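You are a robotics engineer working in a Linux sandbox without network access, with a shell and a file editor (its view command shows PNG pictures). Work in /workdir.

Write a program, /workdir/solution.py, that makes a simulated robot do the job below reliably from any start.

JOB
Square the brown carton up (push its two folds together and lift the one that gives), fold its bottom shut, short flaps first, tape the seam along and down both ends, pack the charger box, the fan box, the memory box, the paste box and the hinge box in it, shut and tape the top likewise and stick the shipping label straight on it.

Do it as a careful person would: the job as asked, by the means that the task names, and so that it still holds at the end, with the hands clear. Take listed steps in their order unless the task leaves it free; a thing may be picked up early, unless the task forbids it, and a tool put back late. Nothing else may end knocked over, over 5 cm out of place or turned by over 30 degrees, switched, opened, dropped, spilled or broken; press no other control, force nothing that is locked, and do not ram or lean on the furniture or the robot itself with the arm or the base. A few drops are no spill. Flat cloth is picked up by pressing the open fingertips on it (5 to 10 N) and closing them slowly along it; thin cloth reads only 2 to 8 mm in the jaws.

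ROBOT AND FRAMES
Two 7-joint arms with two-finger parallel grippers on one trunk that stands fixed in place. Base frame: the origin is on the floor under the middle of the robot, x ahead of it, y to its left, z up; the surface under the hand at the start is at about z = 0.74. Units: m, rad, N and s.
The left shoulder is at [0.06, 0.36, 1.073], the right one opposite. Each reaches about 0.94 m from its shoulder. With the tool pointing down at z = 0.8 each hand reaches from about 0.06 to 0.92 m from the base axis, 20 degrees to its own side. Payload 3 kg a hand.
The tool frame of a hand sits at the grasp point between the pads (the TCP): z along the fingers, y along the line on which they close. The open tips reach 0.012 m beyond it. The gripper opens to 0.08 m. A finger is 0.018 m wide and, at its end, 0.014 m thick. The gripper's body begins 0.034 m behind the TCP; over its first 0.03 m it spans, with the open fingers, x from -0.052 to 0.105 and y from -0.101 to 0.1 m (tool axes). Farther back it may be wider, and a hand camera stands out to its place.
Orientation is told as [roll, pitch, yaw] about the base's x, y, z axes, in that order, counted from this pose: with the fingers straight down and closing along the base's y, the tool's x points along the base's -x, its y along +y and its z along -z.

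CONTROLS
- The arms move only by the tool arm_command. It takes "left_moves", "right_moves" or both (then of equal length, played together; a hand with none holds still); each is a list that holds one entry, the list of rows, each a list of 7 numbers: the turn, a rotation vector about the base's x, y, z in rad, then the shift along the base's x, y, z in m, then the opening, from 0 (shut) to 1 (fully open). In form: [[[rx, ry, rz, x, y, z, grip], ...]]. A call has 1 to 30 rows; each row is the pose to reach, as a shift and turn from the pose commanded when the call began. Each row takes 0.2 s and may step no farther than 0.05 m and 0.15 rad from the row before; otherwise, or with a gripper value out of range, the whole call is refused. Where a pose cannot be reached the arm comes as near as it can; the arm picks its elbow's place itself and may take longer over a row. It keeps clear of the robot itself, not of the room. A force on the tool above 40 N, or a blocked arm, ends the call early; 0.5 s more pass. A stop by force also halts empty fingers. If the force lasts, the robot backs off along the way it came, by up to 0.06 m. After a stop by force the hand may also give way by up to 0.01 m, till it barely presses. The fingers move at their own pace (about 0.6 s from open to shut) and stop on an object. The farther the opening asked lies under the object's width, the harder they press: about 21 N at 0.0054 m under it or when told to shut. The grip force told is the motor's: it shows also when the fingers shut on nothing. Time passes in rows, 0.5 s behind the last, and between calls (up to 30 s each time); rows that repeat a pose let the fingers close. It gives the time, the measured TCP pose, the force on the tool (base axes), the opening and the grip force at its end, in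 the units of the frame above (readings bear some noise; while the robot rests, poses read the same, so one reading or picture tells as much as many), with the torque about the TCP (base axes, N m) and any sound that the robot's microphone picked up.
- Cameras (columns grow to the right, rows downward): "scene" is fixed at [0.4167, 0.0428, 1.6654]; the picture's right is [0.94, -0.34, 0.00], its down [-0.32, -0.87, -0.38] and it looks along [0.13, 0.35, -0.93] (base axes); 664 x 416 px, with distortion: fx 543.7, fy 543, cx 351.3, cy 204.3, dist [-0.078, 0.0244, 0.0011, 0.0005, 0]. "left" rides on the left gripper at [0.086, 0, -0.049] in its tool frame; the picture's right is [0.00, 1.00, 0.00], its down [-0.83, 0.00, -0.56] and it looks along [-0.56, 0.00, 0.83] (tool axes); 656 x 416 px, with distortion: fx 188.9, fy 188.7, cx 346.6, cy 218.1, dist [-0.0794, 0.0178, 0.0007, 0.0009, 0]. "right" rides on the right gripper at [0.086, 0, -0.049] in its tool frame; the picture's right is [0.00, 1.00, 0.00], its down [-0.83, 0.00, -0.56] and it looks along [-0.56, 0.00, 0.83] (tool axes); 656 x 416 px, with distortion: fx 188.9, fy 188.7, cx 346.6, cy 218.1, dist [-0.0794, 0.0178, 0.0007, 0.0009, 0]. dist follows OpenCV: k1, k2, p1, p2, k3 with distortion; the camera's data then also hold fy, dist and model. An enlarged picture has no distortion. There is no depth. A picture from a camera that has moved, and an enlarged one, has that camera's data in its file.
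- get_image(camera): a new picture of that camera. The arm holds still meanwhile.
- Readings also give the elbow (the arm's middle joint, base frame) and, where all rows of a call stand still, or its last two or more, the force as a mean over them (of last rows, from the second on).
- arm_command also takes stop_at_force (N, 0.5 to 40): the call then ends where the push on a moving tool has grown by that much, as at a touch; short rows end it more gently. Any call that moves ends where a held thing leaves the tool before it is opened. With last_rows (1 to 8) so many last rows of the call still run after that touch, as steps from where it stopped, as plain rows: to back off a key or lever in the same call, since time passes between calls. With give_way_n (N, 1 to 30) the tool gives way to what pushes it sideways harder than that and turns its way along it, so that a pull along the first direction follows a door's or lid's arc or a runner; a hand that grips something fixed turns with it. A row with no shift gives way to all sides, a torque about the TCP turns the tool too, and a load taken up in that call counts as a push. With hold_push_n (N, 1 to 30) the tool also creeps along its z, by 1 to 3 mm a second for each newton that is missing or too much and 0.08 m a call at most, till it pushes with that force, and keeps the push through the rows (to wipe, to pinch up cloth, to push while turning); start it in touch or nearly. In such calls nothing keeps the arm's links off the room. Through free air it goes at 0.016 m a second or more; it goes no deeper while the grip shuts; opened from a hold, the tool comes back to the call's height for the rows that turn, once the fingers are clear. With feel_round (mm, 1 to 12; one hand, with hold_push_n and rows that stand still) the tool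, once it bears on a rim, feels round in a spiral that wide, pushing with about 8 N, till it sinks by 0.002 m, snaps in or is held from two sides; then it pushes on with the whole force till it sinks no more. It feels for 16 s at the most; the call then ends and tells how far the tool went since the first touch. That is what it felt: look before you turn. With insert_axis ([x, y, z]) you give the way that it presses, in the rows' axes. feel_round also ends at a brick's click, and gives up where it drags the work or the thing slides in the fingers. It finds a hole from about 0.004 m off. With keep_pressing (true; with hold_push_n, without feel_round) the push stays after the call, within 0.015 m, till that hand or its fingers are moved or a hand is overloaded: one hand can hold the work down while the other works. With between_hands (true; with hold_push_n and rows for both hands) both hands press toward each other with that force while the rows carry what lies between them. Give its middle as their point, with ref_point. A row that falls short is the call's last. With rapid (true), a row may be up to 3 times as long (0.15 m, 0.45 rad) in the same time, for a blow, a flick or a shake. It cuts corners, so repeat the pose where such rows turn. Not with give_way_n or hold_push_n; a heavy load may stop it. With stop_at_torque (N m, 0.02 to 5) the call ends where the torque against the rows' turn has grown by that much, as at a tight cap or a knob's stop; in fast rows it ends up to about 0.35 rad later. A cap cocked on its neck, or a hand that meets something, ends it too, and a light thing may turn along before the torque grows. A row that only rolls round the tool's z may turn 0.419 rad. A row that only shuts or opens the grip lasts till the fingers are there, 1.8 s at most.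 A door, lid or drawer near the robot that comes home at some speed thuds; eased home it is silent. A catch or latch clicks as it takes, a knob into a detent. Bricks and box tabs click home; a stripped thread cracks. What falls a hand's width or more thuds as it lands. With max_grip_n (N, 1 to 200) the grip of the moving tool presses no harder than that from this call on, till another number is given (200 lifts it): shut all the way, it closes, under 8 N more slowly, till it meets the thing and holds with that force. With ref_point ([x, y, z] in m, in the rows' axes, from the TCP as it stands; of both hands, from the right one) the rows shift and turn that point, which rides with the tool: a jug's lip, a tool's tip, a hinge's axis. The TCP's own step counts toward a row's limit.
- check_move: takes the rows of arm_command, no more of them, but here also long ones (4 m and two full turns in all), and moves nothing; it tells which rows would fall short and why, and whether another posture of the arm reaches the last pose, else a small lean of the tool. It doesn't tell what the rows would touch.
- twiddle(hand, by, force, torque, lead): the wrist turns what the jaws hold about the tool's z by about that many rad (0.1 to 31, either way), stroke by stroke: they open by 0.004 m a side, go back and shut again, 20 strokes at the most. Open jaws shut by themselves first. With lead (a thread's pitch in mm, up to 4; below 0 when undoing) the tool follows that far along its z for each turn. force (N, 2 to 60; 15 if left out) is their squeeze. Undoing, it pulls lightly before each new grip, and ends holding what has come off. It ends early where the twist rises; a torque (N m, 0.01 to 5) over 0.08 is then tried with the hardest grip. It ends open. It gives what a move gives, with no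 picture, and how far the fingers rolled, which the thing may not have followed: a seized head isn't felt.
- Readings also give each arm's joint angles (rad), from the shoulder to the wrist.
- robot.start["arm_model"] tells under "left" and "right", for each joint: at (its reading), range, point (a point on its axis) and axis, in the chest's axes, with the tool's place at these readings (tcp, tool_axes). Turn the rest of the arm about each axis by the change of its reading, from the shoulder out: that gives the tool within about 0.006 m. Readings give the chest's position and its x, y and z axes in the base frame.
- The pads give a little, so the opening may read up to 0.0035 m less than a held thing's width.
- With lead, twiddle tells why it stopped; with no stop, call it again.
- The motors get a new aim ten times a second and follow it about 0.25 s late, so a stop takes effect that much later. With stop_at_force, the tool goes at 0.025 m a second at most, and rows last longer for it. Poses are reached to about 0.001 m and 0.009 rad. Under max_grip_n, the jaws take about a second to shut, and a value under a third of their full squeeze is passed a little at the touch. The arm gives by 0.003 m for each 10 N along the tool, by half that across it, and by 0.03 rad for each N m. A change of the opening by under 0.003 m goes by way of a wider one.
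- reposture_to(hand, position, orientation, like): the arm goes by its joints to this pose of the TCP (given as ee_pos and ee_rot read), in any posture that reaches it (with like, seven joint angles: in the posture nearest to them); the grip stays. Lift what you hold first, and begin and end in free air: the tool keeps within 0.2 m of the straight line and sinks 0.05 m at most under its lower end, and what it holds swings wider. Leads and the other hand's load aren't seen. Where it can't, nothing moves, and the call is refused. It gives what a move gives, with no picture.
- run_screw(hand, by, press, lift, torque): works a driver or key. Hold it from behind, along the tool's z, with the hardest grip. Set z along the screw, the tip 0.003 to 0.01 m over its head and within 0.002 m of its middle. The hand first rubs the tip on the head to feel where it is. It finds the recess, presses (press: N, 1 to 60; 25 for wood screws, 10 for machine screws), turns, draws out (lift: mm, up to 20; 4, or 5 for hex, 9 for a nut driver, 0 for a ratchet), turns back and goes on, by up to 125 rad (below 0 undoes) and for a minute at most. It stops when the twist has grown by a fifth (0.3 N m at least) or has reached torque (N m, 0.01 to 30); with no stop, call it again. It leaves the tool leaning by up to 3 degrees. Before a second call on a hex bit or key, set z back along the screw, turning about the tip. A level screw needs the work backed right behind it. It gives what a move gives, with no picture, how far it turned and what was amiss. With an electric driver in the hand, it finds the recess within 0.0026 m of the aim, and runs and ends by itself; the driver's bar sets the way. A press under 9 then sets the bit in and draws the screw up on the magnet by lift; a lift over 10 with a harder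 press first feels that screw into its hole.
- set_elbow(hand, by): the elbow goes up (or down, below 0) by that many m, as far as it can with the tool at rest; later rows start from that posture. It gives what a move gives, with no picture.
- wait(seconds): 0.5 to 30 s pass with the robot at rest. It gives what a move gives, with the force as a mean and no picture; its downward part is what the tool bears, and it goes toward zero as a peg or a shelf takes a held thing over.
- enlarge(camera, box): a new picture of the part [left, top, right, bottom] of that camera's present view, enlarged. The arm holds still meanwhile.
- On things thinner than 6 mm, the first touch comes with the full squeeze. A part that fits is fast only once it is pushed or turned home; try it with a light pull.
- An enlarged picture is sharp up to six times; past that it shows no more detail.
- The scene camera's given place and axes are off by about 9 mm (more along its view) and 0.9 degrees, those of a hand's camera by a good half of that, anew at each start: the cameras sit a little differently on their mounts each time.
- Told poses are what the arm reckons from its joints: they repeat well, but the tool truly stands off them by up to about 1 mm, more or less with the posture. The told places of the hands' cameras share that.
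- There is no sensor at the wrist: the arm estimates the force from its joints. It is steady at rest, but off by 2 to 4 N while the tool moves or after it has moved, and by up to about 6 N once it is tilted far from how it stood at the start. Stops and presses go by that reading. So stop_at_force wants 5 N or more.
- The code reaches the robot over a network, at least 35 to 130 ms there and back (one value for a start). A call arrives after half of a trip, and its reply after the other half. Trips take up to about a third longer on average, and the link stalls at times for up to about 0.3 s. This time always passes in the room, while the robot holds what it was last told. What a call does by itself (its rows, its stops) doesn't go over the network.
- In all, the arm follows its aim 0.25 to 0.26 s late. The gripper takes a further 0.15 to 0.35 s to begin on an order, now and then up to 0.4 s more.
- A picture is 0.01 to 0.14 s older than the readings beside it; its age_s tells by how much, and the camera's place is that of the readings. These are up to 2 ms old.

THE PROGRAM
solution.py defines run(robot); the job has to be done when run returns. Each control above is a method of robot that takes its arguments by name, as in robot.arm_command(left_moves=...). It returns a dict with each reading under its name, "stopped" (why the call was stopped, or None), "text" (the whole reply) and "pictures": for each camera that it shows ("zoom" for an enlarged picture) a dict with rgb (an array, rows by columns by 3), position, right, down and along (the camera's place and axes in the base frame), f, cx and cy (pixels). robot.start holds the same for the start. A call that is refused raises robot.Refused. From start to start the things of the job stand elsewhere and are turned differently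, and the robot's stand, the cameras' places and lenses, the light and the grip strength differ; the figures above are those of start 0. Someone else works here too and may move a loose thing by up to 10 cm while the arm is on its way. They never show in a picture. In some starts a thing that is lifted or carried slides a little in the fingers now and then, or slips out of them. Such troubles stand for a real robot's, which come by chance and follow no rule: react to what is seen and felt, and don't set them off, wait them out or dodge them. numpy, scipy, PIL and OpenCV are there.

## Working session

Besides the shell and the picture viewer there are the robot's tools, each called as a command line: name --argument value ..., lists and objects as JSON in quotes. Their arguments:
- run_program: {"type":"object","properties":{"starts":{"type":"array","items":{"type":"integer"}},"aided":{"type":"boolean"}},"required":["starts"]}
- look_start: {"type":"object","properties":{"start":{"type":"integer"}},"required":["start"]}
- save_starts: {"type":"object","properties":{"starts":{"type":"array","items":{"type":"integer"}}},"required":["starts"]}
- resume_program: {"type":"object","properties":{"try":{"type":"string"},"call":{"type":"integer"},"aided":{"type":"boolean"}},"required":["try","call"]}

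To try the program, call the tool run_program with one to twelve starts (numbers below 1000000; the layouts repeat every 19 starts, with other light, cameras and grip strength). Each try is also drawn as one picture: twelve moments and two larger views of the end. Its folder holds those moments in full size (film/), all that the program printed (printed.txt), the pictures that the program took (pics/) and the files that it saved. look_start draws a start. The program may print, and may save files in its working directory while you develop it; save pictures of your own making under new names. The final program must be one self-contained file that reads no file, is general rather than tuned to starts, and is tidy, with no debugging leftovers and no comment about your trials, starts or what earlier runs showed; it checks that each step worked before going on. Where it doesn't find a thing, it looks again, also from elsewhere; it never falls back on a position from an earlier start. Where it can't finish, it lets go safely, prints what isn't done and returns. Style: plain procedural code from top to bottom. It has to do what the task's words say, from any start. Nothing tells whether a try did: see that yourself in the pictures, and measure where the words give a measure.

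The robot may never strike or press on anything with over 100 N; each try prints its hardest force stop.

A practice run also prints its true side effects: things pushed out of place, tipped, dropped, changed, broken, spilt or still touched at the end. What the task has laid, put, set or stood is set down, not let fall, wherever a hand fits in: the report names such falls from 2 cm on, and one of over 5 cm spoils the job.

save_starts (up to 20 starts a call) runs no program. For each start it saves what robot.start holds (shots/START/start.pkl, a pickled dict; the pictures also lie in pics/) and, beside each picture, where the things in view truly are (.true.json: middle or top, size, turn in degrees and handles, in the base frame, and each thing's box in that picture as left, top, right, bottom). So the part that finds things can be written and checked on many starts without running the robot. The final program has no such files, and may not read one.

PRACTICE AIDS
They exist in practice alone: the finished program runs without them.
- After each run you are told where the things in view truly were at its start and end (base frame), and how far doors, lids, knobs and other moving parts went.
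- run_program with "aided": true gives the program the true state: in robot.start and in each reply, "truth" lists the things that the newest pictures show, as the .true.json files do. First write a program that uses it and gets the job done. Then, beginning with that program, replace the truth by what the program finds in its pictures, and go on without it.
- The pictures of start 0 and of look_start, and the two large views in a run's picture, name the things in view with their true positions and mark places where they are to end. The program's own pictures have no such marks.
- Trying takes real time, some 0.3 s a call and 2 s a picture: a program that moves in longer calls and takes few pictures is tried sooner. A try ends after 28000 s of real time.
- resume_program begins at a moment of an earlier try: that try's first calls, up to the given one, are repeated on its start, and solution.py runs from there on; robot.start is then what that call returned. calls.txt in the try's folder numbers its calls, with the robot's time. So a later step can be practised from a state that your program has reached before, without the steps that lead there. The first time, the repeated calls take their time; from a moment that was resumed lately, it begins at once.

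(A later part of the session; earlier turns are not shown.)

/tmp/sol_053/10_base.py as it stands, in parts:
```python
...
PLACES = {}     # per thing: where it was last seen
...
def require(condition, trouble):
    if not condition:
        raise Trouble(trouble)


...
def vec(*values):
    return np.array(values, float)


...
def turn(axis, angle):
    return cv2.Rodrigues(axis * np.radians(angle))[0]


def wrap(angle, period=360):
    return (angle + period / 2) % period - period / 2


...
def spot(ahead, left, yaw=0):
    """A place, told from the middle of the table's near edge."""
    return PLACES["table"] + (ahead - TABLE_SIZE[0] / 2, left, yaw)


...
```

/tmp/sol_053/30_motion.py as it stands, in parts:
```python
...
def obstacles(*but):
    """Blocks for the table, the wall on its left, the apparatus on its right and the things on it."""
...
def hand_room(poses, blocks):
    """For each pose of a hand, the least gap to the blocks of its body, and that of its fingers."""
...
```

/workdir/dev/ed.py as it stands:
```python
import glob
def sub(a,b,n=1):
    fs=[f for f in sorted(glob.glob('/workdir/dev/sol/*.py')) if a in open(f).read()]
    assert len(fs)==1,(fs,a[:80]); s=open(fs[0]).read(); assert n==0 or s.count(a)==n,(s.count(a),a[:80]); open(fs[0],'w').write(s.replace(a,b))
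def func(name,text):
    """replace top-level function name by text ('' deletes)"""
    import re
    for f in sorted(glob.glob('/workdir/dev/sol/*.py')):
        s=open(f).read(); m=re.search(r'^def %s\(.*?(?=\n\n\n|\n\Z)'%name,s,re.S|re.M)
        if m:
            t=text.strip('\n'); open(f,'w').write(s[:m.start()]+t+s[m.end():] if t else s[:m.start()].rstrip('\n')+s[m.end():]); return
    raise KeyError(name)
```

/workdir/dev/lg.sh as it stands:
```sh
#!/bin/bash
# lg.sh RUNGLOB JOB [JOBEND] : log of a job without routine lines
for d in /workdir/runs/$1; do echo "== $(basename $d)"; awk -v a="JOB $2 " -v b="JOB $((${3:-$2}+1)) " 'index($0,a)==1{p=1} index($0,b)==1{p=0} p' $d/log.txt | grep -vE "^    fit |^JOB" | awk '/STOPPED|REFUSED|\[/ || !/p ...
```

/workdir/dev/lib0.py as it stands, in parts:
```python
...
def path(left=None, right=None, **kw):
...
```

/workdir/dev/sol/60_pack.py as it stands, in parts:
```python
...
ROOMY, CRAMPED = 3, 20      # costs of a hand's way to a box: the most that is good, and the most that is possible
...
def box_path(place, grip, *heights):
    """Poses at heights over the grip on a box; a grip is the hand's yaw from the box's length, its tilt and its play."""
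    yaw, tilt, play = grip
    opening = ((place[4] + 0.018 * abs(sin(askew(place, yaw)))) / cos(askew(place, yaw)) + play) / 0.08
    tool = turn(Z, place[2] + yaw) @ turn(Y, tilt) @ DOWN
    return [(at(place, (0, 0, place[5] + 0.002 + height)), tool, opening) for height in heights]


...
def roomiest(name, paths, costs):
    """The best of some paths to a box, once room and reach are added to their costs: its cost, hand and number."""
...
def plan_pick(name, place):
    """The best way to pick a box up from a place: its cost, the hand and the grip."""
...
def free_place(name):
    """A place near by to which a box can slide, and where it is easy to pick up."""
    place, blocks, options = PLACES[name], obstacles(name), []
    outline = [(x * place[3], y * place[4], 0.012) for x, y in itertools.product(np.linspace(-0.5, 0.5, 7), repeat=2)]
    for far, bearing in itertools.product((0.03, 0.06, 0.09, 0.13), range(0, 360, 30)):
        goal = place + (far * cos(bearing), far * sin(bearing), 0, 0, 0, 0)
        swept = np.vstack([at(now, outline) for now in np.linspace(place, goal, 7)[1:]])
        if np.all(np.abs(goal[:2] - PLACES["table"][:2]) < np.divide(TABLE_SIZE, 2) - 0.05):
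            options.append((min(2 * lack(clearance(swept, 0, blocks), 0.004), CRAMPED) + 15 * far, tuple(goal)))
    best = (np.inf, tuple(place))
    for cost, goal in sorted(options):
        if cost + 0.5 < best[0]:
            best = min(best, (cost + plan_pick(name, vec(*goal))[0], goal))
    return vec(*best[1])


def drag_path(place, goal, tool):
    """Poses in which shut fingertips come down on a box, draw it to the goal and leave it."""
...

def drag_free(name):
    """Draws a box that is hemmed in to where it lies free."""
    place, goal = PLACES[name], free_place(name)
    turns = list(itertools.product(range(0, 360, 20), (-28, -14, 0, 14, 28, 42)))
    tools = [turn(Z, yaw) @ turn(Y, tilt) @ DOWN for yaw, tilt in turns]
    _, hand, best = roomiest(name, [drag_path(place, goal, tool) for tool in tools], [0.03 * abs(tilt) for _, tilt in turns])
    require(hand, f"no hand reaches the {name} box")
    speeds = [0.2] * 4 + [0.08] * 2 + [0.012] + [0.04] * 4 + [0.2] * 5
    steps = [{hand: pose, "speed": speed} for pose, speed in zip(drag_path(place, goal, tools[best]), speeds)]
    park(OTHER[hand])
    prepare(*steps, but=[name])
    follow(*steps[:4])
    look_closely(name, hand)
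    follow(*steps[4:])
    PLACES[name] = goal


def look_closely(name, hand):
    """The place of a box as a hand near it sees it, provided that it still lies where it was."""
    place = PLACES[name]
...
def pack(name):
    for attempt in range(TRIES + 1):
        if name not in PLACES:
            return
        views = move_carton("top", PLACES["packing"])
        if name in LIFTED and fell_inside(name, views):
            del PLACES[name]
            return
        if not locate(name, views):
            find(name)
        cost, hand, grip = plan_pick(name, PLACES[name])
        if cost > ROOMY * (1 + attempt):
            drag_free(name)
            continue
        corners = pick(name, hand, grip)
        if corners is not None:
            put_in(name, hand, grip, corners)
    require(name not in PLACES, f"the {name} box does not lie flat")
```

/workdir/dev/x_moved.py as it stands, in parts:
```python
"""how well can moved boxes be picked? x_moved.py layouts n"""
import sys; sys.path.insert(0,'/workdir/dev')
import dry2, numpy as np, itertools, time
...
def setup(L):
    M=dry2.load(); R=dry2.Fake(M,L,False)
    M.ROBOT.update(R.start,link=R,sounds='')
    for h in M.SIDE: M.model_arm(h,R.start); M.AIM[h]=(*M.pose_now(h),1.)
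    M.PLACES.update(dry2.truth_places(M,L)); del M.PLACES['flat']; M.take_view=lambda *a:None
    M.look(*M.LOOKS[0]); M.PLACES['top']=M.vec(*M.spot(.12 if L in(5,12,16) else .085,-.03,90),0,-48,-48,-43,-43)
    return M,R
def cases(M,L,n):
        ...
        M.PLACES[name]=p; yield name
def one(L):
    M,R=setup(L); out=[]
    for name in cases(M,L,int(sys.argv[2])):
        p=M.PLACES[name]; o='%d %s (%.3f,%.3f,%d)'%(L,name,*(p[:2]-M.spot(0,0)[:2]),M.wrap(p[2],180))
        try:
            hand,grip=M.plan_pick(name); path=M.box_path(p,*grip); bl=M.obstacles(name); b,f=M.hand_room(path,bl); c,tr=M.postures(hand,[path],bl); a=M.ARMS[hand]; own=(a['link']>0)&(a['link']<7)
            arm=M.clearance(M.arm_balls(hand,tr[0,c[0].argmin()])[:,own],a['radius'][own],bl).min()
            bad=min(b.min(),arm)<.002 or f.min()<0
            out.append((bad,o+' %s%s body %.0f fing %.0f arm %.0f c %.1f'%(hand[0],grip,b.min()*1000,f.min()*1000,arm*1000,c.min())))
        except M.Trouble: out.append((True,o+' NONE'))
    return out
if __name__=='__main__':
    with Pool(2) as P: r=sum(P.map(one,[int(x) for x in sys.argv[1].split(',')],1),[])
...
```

```bash
cd /workdir && python3 - <<'E'
s=open('dev/x_moved.py').read()
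a=s.index('def one(L):'); b=s.index("if __name__")
s=s[:a]+'''def plain(M):
    for n in list(M.PACKING): yield n; del M.PLACES[n]
def one(L):
    M,R=setup(L); out=[]; N=int(sys.argv[2])
    for name in (cases(M,L,N) if N else plain(M)):
        p=M.PLACES[name]; o='%d %s (%.3f,%.3f,%d)'%(L,name,*(p[:2]-M.spot(0,0)[:2]),M.wrap(p[2],180)); t=time.time()
        cost,hand,grip=M.plan_pick(name,p); o+=' %.1f %s%s'%(cost,hand[:1],grip); bl=M.obstacles(name)
        if hand: b,f=M.hand_room(M.box_path(p,grip,*np.linspace(0,.22,12)),bl); o+=' b%.0f f%.0f'%(b.min()*1000,f.min()*1000)
        if cost>M.ROOMY:
            g=M.free_place(name); turns=list(itertools.product(range(0,360,20),(-28,-14,0,14,28,42))); paths=[M.drag_path(p,g,M.turn(M.Z,a)@M.turn(M.Y,b)@M.DOWN) for a,b in turns]
            c,h,i=M.roomiest(name,paths,[.03*abs(b) for a,b in turns]); b,f=M.hand_room(paths[i],bl)
            o+=' DRAG %s -> %.1f; %.1f %s%s b%.0f f%.0f cpu %.0f'%(((g-p)[:2]*1000).round(),M.plan_pick(name,g)[0],c,h[:1] or 'NONE',turns[i],b.min()*1000,f.min()*1000,time.time()-t)
        out.append((cost>(M.ROOMY if N else 2.2),o))
    return out
'''+s[b:]
open('dev/x_moved.py','w').write(s)
E
time python3 dev/x_moved.py 0,1,2,3,4,5,6,7,8,9,10,11,12,13,14,15,16,17,18 0
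```

```text
2 charger (0.372,0.319,0) 20.0 (0, -4, 0.012) DRAG [-30. -52.] -> 0.3; 0.4 l(80, 0) b20 f27 cpu 5
4 memory (0.398,0.004,82) 7.4 l(150, 20, 0.012) b13 f6 DRAG [-30.   0.] -> 1.3; 0.5 l(340, 0) b32 f15 cpu 6
4 charger (0.319,0.287,63) 11.1 l(150, 8, 0.012) b4 f19 DRAG [ 52. -30.] -> 0.5; 1.4 l(320, 14) b16 f28 cpu 6
5 memory (0.301,0.044,-85) 20.0 (0, -4, 0.012) DRAG [ 52. -30.] -> 1.6; 0.7 l(220, -14) b21 f16 cpu 7
5 paste (0.401,-0.031,-90) 2.7 l(30, 32, 0.022) b14 f12
6 memory (0.344,-0.012,-86) 5.4 l(180, 8, 0.012) b27 f4 DRAG [-15.  26.] -> 1.1; 0.3 l(240, 0) b23 f15 cpu 7
6 paste (0.406,-0.016,-90) 2.9 l(210, 32, 0.022) b14 f12
7 paste (0.415,-0.037,-90) 6.0 l(30, 32, 0.022) b9 f12 DRAG [-60.   0.] -> 0.4; 0.5 l(340, 0) b29 f21 cpu 6
8 paste (0.361,-0.107,3) 4.6 r(30, -4, 0.012) b36 f5 DRAG [-26.  15.] -> 0.5; 0.4 l(260, 0) b20 f21 cpu 3
9 charger (0.340,0.245,65) 2.3 l(150, 32, 0.012) b17 f18
10 paste (0.304,-0.031,89) 2.4 l(150, 32, 0.022) b15 f12
11 memory (0.369,-0.015,-79) 4.6 l(210, 20, 0.012) b15 f6 DRAG [-30.   0.] -> 1.3; 0.4 l(340, 0) b24 f15 cpu 7
12 memory (0.310,-0.064,-79) 20.0 (0, -4, 0.012) DRAG [52. 30.] -> 1.1; 2.8 l(140, -14) b13 f16 cpu 11
17 hinge (0.377,-0.142,1) 6.2 r(210, 20, 0.022) b40 f12 DRAG [-52. -30.] -> 0.6; 15.2 r(260, 42) b2 f23 cpu 31
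18 memory (0.408,0.054,71) 4.5 l(330, 20, 0.012) b16 f6 DRAG [-30.   0.] -> 1.2; 0.4 l(340, 0) b23 f15 cpu 8
15 of 95
real	1m24.034s
user	2m22.418s
sys	0m0.519s
```

```bash
cd /workdir && cat > /tmp/e.py <<'E'
import sys; sys.path.insert(0,'/workdir/dev')
from ed import *
sub('''"""A place near by to which a box can slide, and where it is easy to pick up."""''','''"""A place near by to which a box can slide and where it is easy to pick up: its cost and the place."""''')
sub("    return vec(*best[1])","    return best[0], vec(*best[1])")
sub('''def drag_free(name):
    """Draws a box that is hemmed in to where it lies free."""
    place, goal = PLACES[name], free_place(name)''','''def drag_free(name, worth):
    """Draws a box that is hemmed in to where it lies free, if that costs less than it is worth; tells whether it did."""
    place, (later, goal) = PLACES[name], free_place(name)''')
sub('''    _, hand, best = roomiest(name, [drag''','''    cost, hand, best = roomiest(name, [drag''')
sub('''    require(hand, f"no hand reaches the {name} box")
    speeds''','''    if cost + later >= worth:
        return False
    speeds''')
sub('''    PLACES[name] = goal


def look_closely''','''    PLACES[name] = goal
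    return True


def look_closely''')
sub('''        if cost > ROOMY * (1 + attempt):
            drag_free(name)
            continue
''','''        if cost > ROOMY * (1 + attempt) and drag_free(name, cost - 1):
            continue
        require(hand, f"no hand reaches the {name} box")
''')
E
python3 /tmp/e.py; sed -i 's/g=M.free_place(name);/g=M.free_place(name)[1];/' dev/x_moved.py; sed -i 's/^def plan_pick.*/def pick(n,h,g,_p=pick): _o.append("%s:%s%d,%d"%(n[0],h[0],*g[:2])); return _p(n,h,g)\ndef drag_free(n,w,_d=drag_free): r=_d(n,w); _o.append("DRAG"+n[0]+"-+"[r]); return r/' dev/dry_stubs.py; time python3 dev/x_moved.py 0,2,4,5,7,9,11,12,14,17 10
```

```text
0 memory (0.277,-0.040,-85) 20.0 (0, -4, 0.012) DRAG [52. 30.] -> 1.1; 0.7 l(200, -14) b36 f16 cpu 7
0 fan (0.264,0.064,75) 3.9 l(270, -16, 0.022) b11 f10 DRAG [15. 26.] -> 0.5; 0.7 l(220, -14) b29 f20 cpu 6
0 memory (0.290,-0.023,89) 20.0 (0, -4, 0.012) DRAG [52. 30.] -> 0.9; 0.3 l(200, 0) b23 f15 cpu 6
0 paste (0.427,0.196,87) 4.9 l(30, 32, 0.022) b11 f12 DRAG [-30.   0.] -> 0.9; 0.4 l(320, 0) b21 f21 cpu 6
4 charger (0.354,0.359,69) 20.0 (0, -4, 0.012) DRAG [   0. -130.] -> 1.0; 9.0 l(100, -28) b7 f27 cpu 3
4 charger (0.336,0.370,71) 20.0 (0, -4, 0.012) DRAG [   0. -130.] -> 1.7; 20.0 NONE(0, -28) b-79 f-2 cpu 1
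5 memory (0.332,-0.041,-84) 6.6 l(30, 32, 0.012) b12 f5 DRAG [30. 52.] -> 1.2; 0.2 l(200, 0) b29 f13 cpu 9
5 charger (0.288,0.257,-84) 20.0 (0, -4, 0.012) DRAG [ 30. -52.] -> 0.7; 0.6 l(340, 14) b22 f28 cpu 6
5 memory (0.288,0.137,81) 6.7 l(180, 20, 0.022) b8 f6 DRAG [ 30. -52.] -> 1.7; 0.7 l(180, -14) b21 f11 cpu 8
7 memory (0.281,-0.072,-80) 14.1 l(30, 32, 0.012) b3 f6 DRAG [60.  0.] -> 0.9; 0.9 l(200, -14) b19 f16 cpu 10
7 paste (0.506,-0.034,-81) 20.0 (0, -4, 0.012) DRAG [-130.    0.] -> 0.4; 20.0 NONE(0, -28) b-15 f-10 cpu 10
7 charger (0.214,0.319,-56) 3.1 l(15, 32, 0.022) b13 f18 DRAG [ 26. -15.] -> 0.7; 1.6 l(320, 42) b21 f29 cpu 4
7 memory (0.276,-0.074,82) 20.0 (0, -4, 0.012) DRAG [60.  0.] -> 0.9; 0.9 l(200, -14) b19 f16 cpu 9
7 charger (0.244,0.343,-40) 20.0 (0, -4, 0.012) DRAG [  0. -60.] -> 0.5; 2.9 l(300, 42) b14 f29 cpu 5
9 memory (0.265,0.005,-4) 15.4 l(165, -4, 0.022) b2 f7 DRAG [26. 15.] -> 0.9; 0.7 l(200, -14) b21 f16 cpu 6
11 hinge (0.361,-0.239,-14) 12.6 r(150, 8, 0.022) b3 f7 DRAG [ 0. 60.] -> 0.8; 4.3 l(320, -14) b11 f22 cpu 10
12 charger (0.275,0.313,-2) 8.6 l(330, 32, 0.012) b7 f18 DRAG [  0. -60.] -> 0.5; 2.6 l(320, 28) b14 f29 cpu 4
12 memory (0.299,-0.143,-72) 3.1 r(180, 32, 0.022) b14 f6 DRAG [30.  0.] -> 1.3; 0.8 l(200, -14) b20 f16 cpu 8
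14 memory (0.270,-0.043,77) 20.0 (0, -4, 0.012) DRAG [78. 45.] -> 0.9; 2.4 l(200, -14) b14 f16 cpu 8
14 memory (0.301,0.017,82) 4.3 l(150, 20, 0.012) b13 f6 DRAG [30.  0.] -> 1.2; 0.3 l(200, 0) b35 f15 cpu 9
17 hinge (0.320,-0.194,7) 4.3 r(195, -4, 0.022) b11 f13 DRAG [ 0. 30.] -> 0.5; 0.8 r(280, 0) b18 f21 cpu 7
21 of 100
real	1m34.700s
user	3m5.308s
sys	0m0.350s
```

```bash
cd /workdir; ROUTE=1 HIDE=put_in python3 dev/dry2.py 2,5; python3 dev/build.py resume=050_start21:7 peek=drag_free rows=8 size=.9
```

```text
== 2: 510 calls, 1033 s sim, cpu 143
  stand_up:~: l.q4 79
  stand_up:: l.q4 65
  take_gun:: r.hand/gun -7
  run_tape:bot: r.q5 66
  stick_on_wall:bot: r.q5 48
  lay_gun:: r.hand/gun -25 r.q7 43
  move_carton:top~: arms 30
  route r ['open_for_packing', 'succeeds'] 0.7 -> 0.0 bow 0.96 sink 0.000 stray 0.03
  (0.050,-0.040,0)+1+1 (0.115,-0.025,12) (0.085,-0.030,0) (0.085,-0.030,90) m:l180,8
  p:l330,20 DRAGc+ c:l180,8 f:l270,8 h:r180,-4 (0.140,-0.025,12) ('left', 50, 50, 1)
  route l ['stick_label', 'succeeds'] 2.4 -> 0.6 bow 0.34 sink 0.000 stray 0.13
  route l ['find', 'take_label'] 1.1 -> 0.6 bow 0.28 sink 0.000 stray 0.11
  (0.050,-0.040,0)+1+1 (0.115,-0.025,12) (0.085,-0.030,0) (0.085,-0.030,90) m:l180,8
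  p:l330,20 DRAGc+ c:l180,8 f:l270,8 h:r180,-4 (0.140,-0.025,12) ('left', 50, 50, 1)
  route l ['stick_label', 'succeeds'] 1.1 -> 0.6 bow 0.28 sink 0.000 stray 0.11
  route l ['find', 'take_label'] 1.1 -> 0.6 bow 0.28 sink 0.000 stray 0.11
  (0.050,-0.040,0)+1+1 (0.115,-0.025,12) (0.085,-0.030,0) (0.085,-0.030,90) m:l180,8
  p:l330,20 DRAGc+ c:l180,8 f:l270,8 h:r180,-4 (0.140,-0.025,12) ('left', 50, 50, 1)
  route l ['stick_label', 'succeeds'] 1.1 -> 0.6 bow 0.28 sink 0.000 stray 0.11
  route l ['find', 'take_label'] 1.1 -> 0.6 bow 0.28 sink 0.000 stray 0.11
Trouble in sticking the label on: the label does not come off the feeder.
  (0.050,-0.040,0)+1+1 (0.115,-0.025,12) (0.085,-0.030,0) (0.085,-0.030,90) m:l180,8
  p:l330,20 DRAGc+ c:l180,8 f:l270,8 h:r180,-4 (0.140,-0.025,12) ('left', 50, 50, 1)
  route l ['stick_label', 'succeeds'] 2.4 -> 0.6 bow 0.34 sink 0.000 stray 0.13
  route l ['find', 'take_label'] 1.1 -> 0.6 bow 0.28 sink 0.000 stray 0.11
  (0.050,-0.040,0)+1+1 (0.115,-0.025,12) (0.085,-0.030,0) (0.085,-0.030,90) m:l180,8
  p:l330,20 DRAGc+ c:l180,8 f:l270,8 h:r180,-4 (0.140,-0.025,12) ('left', 50, 50, 1)
  route l ['stick_label', 'succeeds'] 1.1 -> 0.6 bow 0.28 sink 0.000 stray 0.11
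  route l ['find', 'take_label'] 1.1 -> 0.6 bow 0.28 sink 0.000 stray 0.11
  (0.050,-0.040,0)+1+1 (0.115,-0.025,12) (0.085,-0.030,0) (0.085,-0.030,90) m:l180,8
  p:l330,20 DRAGc+ c:l180,8 f:l270,8 h:r180,-4 (0.140,-0.025,12) ('left', 50, 50, 1)
  route l ['stick_label', 'succeeds'] 1.1 -> 0.6 bow 0.28 sink 0.000 stray 0.11
  route l ['find', 'take_label'] 1.1 -> 0.6 bow 0.28 sink 0.000 stray 0.11
Trouble in sticking the label on: the label does not come off the feeder.
  (0.050,-0.040,0)+1+1 (0.115,-0.025,12) (0.085,-0.030,0) (0.085,-0.030,90) m:l180,8
  p:l330,20 DRAGc+ c:l180,8 f:l270,8 h:r180,-4 (0.140,-0.025,12) ('left', 50, 50, 1)
  route l ['stick_label', 'succeeds'] 2.4 -> 0.6 bow 0.34 sink 0.000 stray 0.13
  route l ['find', 'take_label'] 1.1 -> 0.6 bow 0.28 sink 0.000 stray 0.11
  (0.050,-0.040,0)+1+1 (0.115,-0.025,12) (0.085,-0.030,0) (0.085,-0.030,90) m:l180,8
  p:l330,20 DRAGc+ c:l180,8 f:l270,8 h:r180,-4 (0.140,-0.025,12) ('left', 50, 50, 1)
  route l ['stick_label', 'succeeds'] 1.1 -> 0.6 bow 0.28 sink 0.000 stray 0.11
  route l ['find', 'take_label'] 1.1 -> 0.6 bow 0.28 sink 0.000 stray 0.11
  (0.050,-0.040,0)+1+1 (0.115,-0.025,12) (0.085,-0.030,0) (0.085,-0.030,90) m:l180,8
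  p:l330,20 DRAGc+ c:l180,8 f:l270,8 h:r180,-4 (0.140,-0.025,12) ('left', 50, 50, 1)
  route l ['stick_label', 'succeeds'] 1.1 -> 0.6 bow 0.28 sink 0.000 stray 0.11
  route l ['find', 'take_label'] 1.1 -> 0.6 bow 0.28 sink 0.000 stray 0.11
Trouble in sticking the label on: the label does not come off the feeder.
  (0.050,-0.040,0)+1+1 (0.115,-0.025,12) (0.085,-0.030,0) (0.085,-0.030,90) m:l180,8
  p:l330,20 DRAGc+ c:l180,8 f:l270,8 h:r180,-4 (0.140,-0.025,12) ('left', 50, 50, 1)
  route l ['stick_label', 'succeeds'] 2.4 -> 0.6 bow 0.34 sink 0.000 stray 0.13
  route l ['find', 'take_label'] 1.1 -> 0.6 bow 0.28 sink 0.000 stray 0.11
  (0.050,-0.040,0)+1+1 (0.115,-0.025,12) (0.085,-0.030,0) (0.085,-0.030,90) m:l180,8
  p:l330,20 DRAGc+ c:l180,8 f:l270,8 h:r180,-4 (0.140,-0.025,12) ('left', 50, 50, 1)
  route l ['stick_label', 'succeeds'] 1.1 -> 0.6 bow 0.28 sink 0.000 stray 0.11
  route l ['find', 'take_label'] 1.1 -> 0.6 bow 0.28 sink 0.000 stray 0.11
  (0.050,-0.040,0)+1+1 (0.115,-0.025,12) (0.085,-0.030,0) (0.085,-0.030,90) m:l180,8
  p:l330,20 DRAGc+ c:l180,8 f:l270,8 h:r180,-4 (0.140,-0.025,12) ('left', 50, 50, 1)
  route l ['stick_label', 'succeeds'] 1.1 -> 0.6 bow 0.28 sink 0.000 stray 0.11
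  route l ['find', 'take_label'] 1.1 -> 0.6 bow 0.28 sink 0.000 stray 0.11
Trouble in sticking the label on: the label does not come off the feeder.
  (0.050,-0.040,0)+1+1 (0.115,-0.025,12) (0.085,-0.030,0) (0.085,-0.030,90) m:l180,8
  p:l330,20 DRAGc+ c:l180,8 f:l270,8 h:r180,-4 (0.140,-0.025,12) ('left', 50, 50, 1)
  route l ['stick_label', 'succeeds'] 2.4 -> 0.6 bow 0.34 sink 0.000 stray 0.13
  route l ['find', 'take_label'] 1.1 -> 0.6 bow 0.28 sink 0.000 stray 0.11
  (0.050,-0.040,0)+1+1 (0.115,-0.025,12) (0.085,-0.030,0) (0.085,-0.030,90) m:l180,8
  p:l330,20 DRAGc+ c:l180,8 f:l270,8 h:r180,-4 (0.140,-0.025,12) ('left', 50, 50, 1)
  route l ['stick_label', 'succeeds'] 1.1 -> 0.6 bow 0.28 sink 0.000 stray 0.11
  route l ['find', 'take_label'] 1.1 -> 0.6 bow 0.28 sink 0.000 stray 0.11
  (0.050,-0.040,0)+1+1 (0.115,-0.025,12) (0.085,-0.030,0) (0.085,-0.030,90) m:l180,8
  p:l330,20 DRAGc+ c:l180,8 f:l270,8 h:r180,-4 (0.140,-0.025,12) ('left', 50, 50, 1)
  route l ['stick_label', 'succeeds'] 1.1 -> 0.6 bow 0.28 sink 0.000 stray 0.11
  route l ['find', 'take_label'] 1.1 -> 0.6 bow 0.28 sink 0.000 stray 0.11
Trouble in sticking the label on: the label does not come off the feeder.
  (0.050,-0.040,0)+1+1 (0.115,-0.025,12) (0.085,-0.030,0) (0.085,-0.030,90) m:l180,8
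  p:l330,20 DRAGc+ c:l180,8 f:l270,8 h:r180,-4 (0.140,-0.025,12) ('left', 50, 50, 1)
  route l ['stick_label', 'succeeds'] 2.4 -> 0.6 bow 0.34 sink 0.000 stray 0.13
  route l ['find', 'take_label'] 1.1 -> 0.6 bow 0.28 sink 0.000 stray 0.11
  (0.050,-0.040,0)+1+1 (0.115,-0.025,12) (0.085,-0.030,0) (0.085,-0.030,90) m:l180,8
  p:l330,20 DRAGc+ c:l180,8 f:l270,8 h:r180,-4 (0.140,-0.025,12) ('left', 50, 50, 1)
  route l ['stick_label', 'succeeds'] 1.1 -> 0.6 bow 0.28 sink 0.000 stray 0.11
  route l ['find', 'take_label'] 1.1 -> 0.6 bow 0.28 sink 0.000 stray 0.11
  (0.050,-0.040,0)+1+1 (0.115,-0.025,12) (0.085,-0.030,0) (0.085,-0.030,90) m:l180,8
  p:l330,20 DRAGc+ c:l180,8 f:l270,8 h:r180,-4 (0.140,-0.025,12) ('left', 50, 50, 1)
  route l ['stick_label', 'succeeds'] 1.1 -> 0.6 bow 0.28 sink 0.000 stray 0.11
  route l ['find', 'take_label'] 1.1 -> 0.6 bow 0.28 sink 0.000 stray 0.11
Trouble in sticking the label on: the label does not come off the feeder.
Not done: sticking the label on, pressing the label down.
== 5: 481 calls, 1018 s sim, cpu 120
  stand_up:~: l.q4 36
  stand_up:: l.q4 29 r.hand/gun -4
  take_gun:: r.hand/gun -7
  run_tape:bot: l.q4 40 r.q5 42
  stick_on_wall:bot: l.q4 76 r.q5 25
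  lay_gun:: r.q6 29 r.hand/gun -25
  turn_over:~: l.q4 77
  turn_over:: l.q4 42 r.hand/gun 5
  push_flaps:top: l.q4 68
  stick_on_wall:top: r.q4 78
  route l ['square_up', 'succeeds'] 6.5 -> 0.0 bow 1.02 sink 0.099 stray 0.22
  route l ['find', 'move_carton'] 23.6 -> 0.0 bow 1.30 sink 0.175 stray 0.18
  (0.110,-0.040,0)-1+1 (0.160,-0.025,18) (0.120,-0.055,0) (0.120,-0.030,90) DRAGm+
  m:l30,8 p:l30,32 c:l195,20 f:l180,8 h:l180,8 (0.200,-0.060,18) ('right', 40, 50, 1)
  (0.110,-0.040,0)-1+1 (0.160,-0.025,18) (0.120,-0.055,0) (0.120,-0.030,90) DRAGm+
  m:l30,8 p:l30,32 c:l195,20 f:l180,8 h:l180,8 (0.200,-0.060,18) ('right', 40, 50, 1)
  (0.110,-0.040,0)-1+1 (0.160,-0.025,18) (0.120,-0.055,0) (0.120,-0.030,90) DRAGm+
  m:l30,8 p:l30,32 c:l195,20 f:l180,8 h:l180,8 (0.200,-0.060,18) ('right', 40, 50, 1)
Trouble in sticking the label on: the label does not come off the feeder.
  (0.110,-0.040,0)-1+1 (0.160,-0.025,18) (0.120,-0.055,0) (0.120,-0.030,90) DRAGm+
  m:l30,8 p:l30,32 c:l195,20 f:l180,8 h:l180,8 (0.200,-0.060,18) ('right', 40, 50, 1)
  (0.110,-0.040,0)-1+1 (0.160,-0.025,18) (0.120,-0.055,0) (0.120,-0.030,90) DRAGm+
  m:l30,8 p:l30,32 c:l195,20 f:l180,8 h:l180,8 (0.200,-0.060,18) ('right', 40, 50, 1)
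  (0.110,-0.040,0)-1+1 (0.160,-0.025,18) (0.120,-0.055,0) (0.120,-0.030,90) DRAGm+
  m:l30,8 p:l30,32 c:l195,20 f:l180,8 h:l180,8 (0.200,-0.060,18) ('right', 40, 50, 1)
Trouble in sticking the label on: the label does not come off the feeder.
  (0.110,-0.040,0)-1+1 (0.160,-0.025,18) (0.120,-0.055,0) (0.120,-0.030,90) DRAGm+
  m:l30,8 p:l30,32 c:l195,20 f:l180,8 h:l180,8 (0.200,-0.060,18) ('right', 40, 50, 1)
  (0.110,-0.040,0)-1+1 (0.160,-0.025,18) (0.120,-0.055,0) (0.120,-0.030,90) DRAGm+
  m:l30,8 p:l30,32 c:l195,20 f:l180,8 h:l180,8 (0.200,-0.060,18) ('right', 40, 50, 1)
  (0.110,-0.040,0)-1+1 (0.160,-0.025,18) (0.120,-0.055,0) (0.120,-0.030,90) DRAGm+
  m:l30,8 p:l30,32 c:l195,20 f:l180,8 h:l180,8 (0.200,-0.060,18) ('right', 40, 50, 1)
Trouble in sticking the label on: the label does not come off the feeder.
  (0.110,-0.040,0)-1+1 (0.160,-0.025,18) (0.120,-0.055,0) (0.120,-0.030,90) DRAGm+
  m:l30,8 p:l30,32 c:l195,20 f:l180,8 h:l180,8 (0.200,-0.060,18) ('right', 40, 50, 1)
  (0.110,-0.040,0)-1+1 (0.160,-0.025,18) (0.120,-0.055,0) (0.120,-0.030,90) DRAGm+
  m:l30,8 p:l30,32 c:l195,20 f:l180,8 h:l180,8 (0.200,-0.060,18) ('right', 40, 50, 1)
  (0.110,-0.040,0)-1+1 (0.160,-0.025,18) (0.120,-0.055,0) (0.120,-0.030,90) DRAGm+
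  m:l30,8 p:l30,32 c:l195,20 f:l180,8 h:l180,8 (0.200,-0.060,18) ('right', 40, 50, 1)
Trouble in sticking the label on: the label does not come off the feeder.
  (0.110,-0.040,0)-1+1 (0.160,-0.025,18) (0.120,-0.055,0) (0.120,-0.030,90) DRAGm+
  m:l30,8 p:l30,32 c:l195,20 f:l180,8 h:l180,8 (0.200,-0.060,18) ('right', 40, 50, 1)
  (0.110,-0.040,0)-1+1 (0.160,-0.025,18) (0.120,-0.055,0) (0.120,-0.030,90) DRAGm+
  m:l30,8 p:l30,32 c:l195,20 f:l180,8 h:l180,8 (0.200,-0.060,18) ('right', 40, 50, 1)
  (0.110,-0.040,0)-1+1 (0.160,-0.025,18) (0.120,-0.055,0) (0.120,-0.030,90) DRAGm+
  m:l30,8 p:l30,32 c:l195,20 f:l180,8 h:l180,8 (0.200,-0.060,18) ('right', 40, 50, 1)
Trouble in sticking the label on: the label does not come off the feeder.
  (0.110,-0.040,0)-1+1 (0.160,-0.025,18) (0.120,-0.055,0) (0.120,-0.030,90) DRAGm+
  m:l30,8 p:l30,32 c:l195,20 f:l180,8 h:l180,8 (0.200,-0.060,18) ('right', 40, 50, 1)
  (0.110,-0.040,0)-1+1 (0.160,-0.025,18) (0.120,-0.055,0) (0.120,-0.030,90) DRAGm+
  m:l30,8 p:l30,32 c:l195,20 f:l180,8 h:l180,8 (0.200,-0.060,18) ('right', 40, 50, 1)
  (0.110,-0.040,0)-1+1 (0.160,-0.025,18) (0.120,-0.055,0) (0.120,-0.030,90) DRAGm+
  m:l30,8 p:l30,32 c:l195,20 f:l180,8 h:l180,8 (0.200,-0.060,18) ('right', 40, 50, 1)
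Trouble in sticking the label on: the label does not come off the feeder.
Not done: sticking the label on, pressing the label down.
resume /workdir/runs/050_start21 call 309 t 704.9 ['308 704.9 s arm_command', '309 705.0 s get_image', '310 707.9 s reposture_to']
1782 lines
```

```bash
cd /workdir && cat >> dev/dry_stubs.py <<'E'
_lab=[0]
def shows(v,name,*a):
    if name!='label': return 0
    _lab[0]+=1; return _lab[0]%2
def let_go(): raise SystemError
E
echo ok
```

```text
ok
```

resume_program --try "050_start21" --call 309 --aided true

```text
start 21: the program ran to its end; ended at 1172 s after 226 calls; force stops 0; side effects: none; picture: runs/054_start21/film.png
truly, at the start (base frame, m): charger box middle [0.722, 0.459, 0.755], turned 0.0 degrees; brown carton inside top [0.498, 0.205, 0.818], turned -106.0 degrees; fan box middle [0.756, 0.161, 0.751], turned -39.0 degrees; memory box middle [0.677, 0.375, 0.749], turned 98.0 degrees; paste box middle [0.766, 0.035, 0.752], turned -91.0 degrees; hinge box middle [0.678, -0.002, 0.752], turned -13.0 degrees; shipping label middle [0.487, 0.436, 0.815], turned -115.0 degrees; red tape gun middle [0.552, -0.161, 0.769], turned 10.0 degrees; brown carton back wall middle [0.494, 0.05, 0.751], turned to 178.0 degrees (shut 90.0, open 0.0); brown carton back top flap middle [0.574, 0.026, 0.751], turned to 0.0 degrees (shut 90.0, open 0.0); brown carton right bottom flap middle [0.407, 0.039, 0.744], turned to -0.0 degrees (shut 90.0, open 0.0); brown carton back bottom flap middle [0.413, 0.074, 0.751], turned to 0.0 degrees (shut 90.0, open 0.0); label feeder middle [0.51, 0.424, 0.777], turned -115.0 degrees; brown carton left bottom flap middle [0.47, 0.25, 0.748], turned to 0.0 degrees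 (shut 90.0, open 0.0); brown carton front bottom flap middle [0.456, 0.217, 0.742], turned to 0.0 degrees (shut 90.0, open 0.0); red plug middle [0.578, -0.311, 0.745], turned -90.0 degrees
truly, at the end (base frame, m): brown carton middle [0.474, 0.179, 0.787], turned 12.0 degrees; brown carton inside top [0.49, 0.104, 0.748], turned 12.0 degrees; fan box middle [0.495, 0.104, 0.784], turned -78.0 degrees; memory box middle [0.555, 0.128, 0.756], turned 110.0 degrees; paste box middle [0.44, 0.105, 0.759], turned -85.0 degrees; hinge box middle [0.495, 0.109, 0.807], turned 101.0 degrees; shipping label middle [0.483, 0.141, 0.835], turned -78.0 degrees; brown carton front top flap middle [0.482, 0.141, 0.833], turned to 90.3 degrees (shut 90.0, open 0.0); brown carton back top flap middle [0.5, 0.066, 0.833], turned to 90.3 degrees (shut 90.0, open 0.0); brown carton right top flap middle [0.563, 0.119, 0.829], turned to 90.0 degrees (shut 90.0, open 0.0); brown carton left top flap middle [0.419, 0.088, 0.829], turned to 90.0 degrees (shut 90.0, open 0.0); brown carton back wall middle [0.508, 0.029, 0.787], turned to 90.5 degrees (shut 90.0, open 0.0); label feeder middle [0.51, 0.424, 0.777], turned -115.0 degrees; red tape gun middle [0.56, -0.158, 0.769], turned 9.0 degrees; brown carton right wall middle [0.6, 0.127, 0.787], turned to 89.5 degrees (shut 90.0, open 0.0); brown carton left wall middle [0.382, 0.08, 0.787], turned to 89.5 degrees (shut 90.0, open 0.0)
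truly, parts that move: brown carton back wall turns from 90 (shut) to 0 (open) degrees: 178 at the start, 90.5 to 178 on the way, 90.5 at the end; brown carton back top flap turns from 90 (shut) to 0 (open) degrees: 0 at the start, -80.5 to 90.3 on the way, 90.3 at the end; brown carton right bottom flap turns from 90 (shut) to 0 (open) degrees: -0 at the start, -0 to 93.1 on the way, 89.7 at the end; brown carton back bottom flap turns from 90 (shut) to 0 (open) degrees: 0 at the start, 0 to 90.4 on the way, 90 at the end; brown carton left bottom flap turns from 90 (shut) to 0 (open) degrees: 0 at the start, 0 to 91.2 on the way, 89.7 at the end; brown carton front bottom flap turns from 90 (shut) to 0 (open) degrees: 0 at the start, 0 to 90.4 on the way, 90 at the end; brown carton right wall turns from 90 (shut) to 0 (open) degrees: 89.2 at the start, 89 to 89.5 on the way, 89.5 at the end; brown carton left wall turns from 90 (shut) to 0 (open) degrees: 89.2 at the start, 89 to 89.5 on the way, 89.5 at the end
Trouble in packing the fan box: stopped (left hand): the held thing left the tool; the commanded pose is now the measured one.
The carton is packed, taped and labelled.
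```

```bash
cd /workdir; W=170 dev/lg.sh 054_start21 7 8 | grep -v "park\|let_go\|True top\|peek" | sed 's/STOPPED.*/STOP/'| cut -c1-130; W=170 dev/lg.sh 054_start21 12 13 | cut -c1-150
```

```text
== 054_start21
    locate True charger (0.7205,0.4565,0.1) ERR(-1,-3) 0.1  
    plan_pick [20, '', (0, -4, 0.012)] 
    plan_pick [20, '', (0, -4, 0.012)] 
    plan_pick [np.float64(7.976732044024839), 'left', (330, 32, 0.012)] 
    plan_pick [20, '', (0, -4, 0.012)] 
    plan_pick [np.float64(1.8262193938149405), 'left', (210, 32, 0.012)] 
    plan_pick [np.float64(1.750673508278528), 'left', (210, 20, 0.012)] 
    plan_pick [np.float64(1.8106690719522993), 'left', (210, 32, 0.012)] 
    plan_pick [np.float64(7.627689615044597), 'left', (210, 32, 0.012)] 
    plan_pick [20, '', (0, -4, 0.012)] 
    plan_pick [20, '', (0, -4, 0.012)] 
    plan_pick [20, '', (0, -4, 0.012)] 
    plan_pick [np.float64(1.757914137674054), 'left', (330, 32, 0.012)] 
    plan_pick [np.float64(0.4084836625249928), 'left', (180, 8, 0.022)] 
#317 t721 rp drag_free:11<pack:11 l q(0.0,0.4,-0.1,1.8,-0.3,1.0,1.5) dq0.02
#319 t724 mv drag_free:12 |l F(0,0,-1) o0.0
#322 t727 mv drag_free:14 |l F(3,0,-1) o0.0
#324 t729 mv drag_free:14 |l e(1,1,2) F(4,0,4) o0.0
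#326 t732 mv drag_free:14 |l e(0,-1,0) F(2,0,-1) o0.0
#328 t734 mv drag_free:14 |l e(0,-1,0) F(0,1,-2) o0.0
    locate True charger (0.6942,0.4092,0.5) ERR(-1,-2) -0.5  
    plan_pick [np.float64(0.6541539365015241), 'left', (195, 8, 0.022)] 
#337 t749 rp pick:7<pack:14 l q(-0.1,0.3,-0.0,1.9,-0.0,0.8,-2.9) dq0.00
#339 t752 mv pick:8 |l e(1,0,1) F(2,-1,0) o76.0
#341 t753 mv pick:10 |l F(0,2,-1) o76.0
#342 t755 mv pick:11 |l F(2,0,0) o76.0
#343 t757 mv pick:17 |l F(2,0,0) o49.3
#344 t759 mv pick:20 |l e(-1,0,0) F(2,-1,-4) o49.3
#345 t764 rp put_in:6<pack:16 l q(0.4,0.0,0.1,2.2,0.1,1.3,0.5) dq0.11
#347 t767 mv put_in:7 |l e(0,-1,0) F(1,0,-2) o49.3
#348 t769 mv put_in:8 |l F(1,-2,-2) o49.3
#349 t771 mv put_in:11 |l F(0,-1,-1) o60.2
#350 t772 mv put_in:19 |l F(0,0,-4) o60.2
    END 7 bbf=90 btf=-42 bw=91 fbf=90 ftf=-42 lbf=90 ltf=-48 lw=89 rbf=90 rtf=-48 rw=89
    locate True fan (0.7544,0.1610,51.4) ERR(-2,0) 0.4  
    plan_pick [np.float64(0.38247257597085654), 'left', (180, 8, 0.022)] 
#359 t785 rp pick:7<pack:14 l q(0.3,0.6,0.0,1.4,-0.2,1.1,-1.9) dq0.03
#361 t788 mv pick:8 |l F(0,2,-1) o77.0
#363 t790 mv pick:10 |l e(0,0,1) F(1,-1,1) o77.0
#364 t791 mv pick:11 |l F(2,-1,-1) o77.0
#365 t793 mv pick:17 |l F(2,-1,-1) o54.4
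#366 t795 mv pick:20 |l e(1,0,-1) F(0,2,-2) o54.4
#367 t798 rp put_in:6<pack:16 l q(0.5,0.2,-0.0,1.9,-0.1,1.1,-0.5) dq1.02 STOP
TROUBLE require<travel<prepare<put_in stopped (left hand): the held thing left the tool; the commanded pose is now the measured on
    locate True fan (0.6926,0.1352,76.7) ERR(-3,-2) -1.3  
    locate True fan (0.6927,0.1349,78.4) ERR(-3,-2) 0.4  
    plan_pick [np.float64(0.3809855880217381), 'left', (270, 8, 0.022)] 
#383 t819 rp pick:7<pack:14 l q(0.4,0.5,-0.0,1.5,0.0,1.2,0.1) dq0.03
#385 t821 mv pick:8 |l e(1,0,0) F(0,1,-1) o77.0
#387 t823 mv pick:10 |l F(1,1,-1) o77.0
#388 t824 mv pick:11 |l F(0,0,-1) o77.0
#389 t826 mv pick:17 |l F(-1,-1,-1) o54.2
#390 t828 mv pick:20 |l e(0,1,0) F(2,0,0) o54.2
#391 t830 rp put_in:6<pack:16 l q(0.5,-0.1,0.1,2.4,0.1,1.0,0.5) dq0.08
#393 t833 mv put_in:7 |l F(1,0,1) o54.2
#394 t836 mv put_in:8 |l F(0,0,0) o54.2
#395 t837 mv put_in:11 |l F(0,0,0) o64.3
#396 t838 mv put_in:19 |l F(1,-1,-1) o64.3
    END 8 bbf=90 btf=-42 bw=91 fbf=90 ftf=-42 lbf=90 ltf=-48 lw=89 rbf=90 rtf=-48 rw=89
== 054_start21
    locate True top (0.4902,0.1032,12.4,0.8,82.5,82.6,82.5,81.2) ERR(0,-1) 0.4 btf=90 bw=90 ftf=90 ltf=90 lw=90 rtf=90 rw=90 
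    locate True label (0.4865,0.4324,-25.9) ERR(-1,-4) -0.9  
    plan_label ['left', 50, 20, -1] 
#505 t1103 rp park:1<take_label:9 r q(0.1,-0.6,0.0,2.4,0.0,1.4,-1.5) dq0.01
#507 t1107 rp take_label:10<stick_label:4 l q(0.9,-0.0,-0.8,2.3,0.6,1.1,-0.0) dq0.11
#508 t1109 rp take_label:10<stick_label:4 l q(1.6,0.2,-1.6,2.5,1.2,0.9,-0.2) dq0.00
#509 t1110 rp take_label:10<stick_label:4 l q(1.9,0.5,-2.0,2.7,1.7,0.8,-0.4) dq0.05
#510 t1112 rp take_label:10<stick_label:4 l q(2.0,0.8,-2.0,3.0,2.1,0.6,-0.5) dq0.04
    shows label 0.91 
#513 t1117 mv take_label:12 |l e(-1,1,0) F(-2,2,0) o32.3
#514 t1118 mv take_label:13 |l e(-1,0,0) F(-2,1,-1) o0.3
#515 t1124 mv take_label:14 |l F(0,2,0) o0.3
    shows label 0.09 
#517 t1127 rp stick_label:6 l q(2.0,0.6,-2.0,2.4,0.9,0.9,-1.5) dq0.01
#518 t1129 rp stick_label:6 l q(1.7,0.4,-1.5,2.1,0.2,1.1,-2.3) dq0.05
#519 t1131 rp stick_label:6 l q(1.3,0.1,-0.8,2.2,-0.5,1.2,-2.8) dq0.06
#520 t1134 rp stick_label:6 l q(0.8,-0.2,-0.0,2.5,-1.1,1.0,-2.8) dq0.02
#522 t1141 mv stick_label:7 |l F(2,2,1) o0.3
#523 t1146 mv stick_label:7 |l F(1,-1,0) o8.8
    END 12 bbf=90 btf=90 bw=90 fbf=90 ftf=90 lbf=90 ltf=90 lw=90 rtf=90 rw=90
#526 t1154 rp press_label:7 l q(0.4,0.0,0.0,2.3,0.0,0.8,0.6) dq0.01
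#528 t1162 mv press_label:8 |l F(-1,0,0) o23.8
#529 t1164 mv press_label:8 |l F(2,-1,0) o23.8
    locate True label (0.4815,0.1420,12.3) ERR(-2,1) 0.3  
    END 13 btf=90 bw=90 ftf=90 ltf=90 lw=90 rtf=90 rw=90
RETURNED job 13
```

```bash
cd /workdir && ls dev/sol && wc -l dev/sol/*.py && python3 dev/build.py && wc -l solution.py && ls -d runs/* 2>/dev/null | tail -5; ls; df -h . | tail -1
```

```text
10_base.py
20_arm.py
30_motion.py
40_vision.py
45_find.py
50_carton.py
55_tape.py
60_pack.py
70_label.py
90_run.py
  179 dev/sol/10_base.py
   84 dev/sol/20_arm.py
  271 dev/sol/30_motion.py
  212 dev/sol/40_vision.py
   78 dev/sol/45_find.py
  317 dev/sol/50_carton.py
  188 dev/sol/55_tape.py
  183 dev/sol/60_pack.py
   93 dev/sol/70_label.py
   49 dev/sol/90_run.py
 1654 total
1782 lines
1782 solution.py
runs/050_start27
runs/051_start21
runs/052_start21
runs/053_start21
runs/054_start21
__pycache__
dev
pics
runs
shots
solution.py
start0
v
/dev/vda        252G  2.9G   79G   4% /
```

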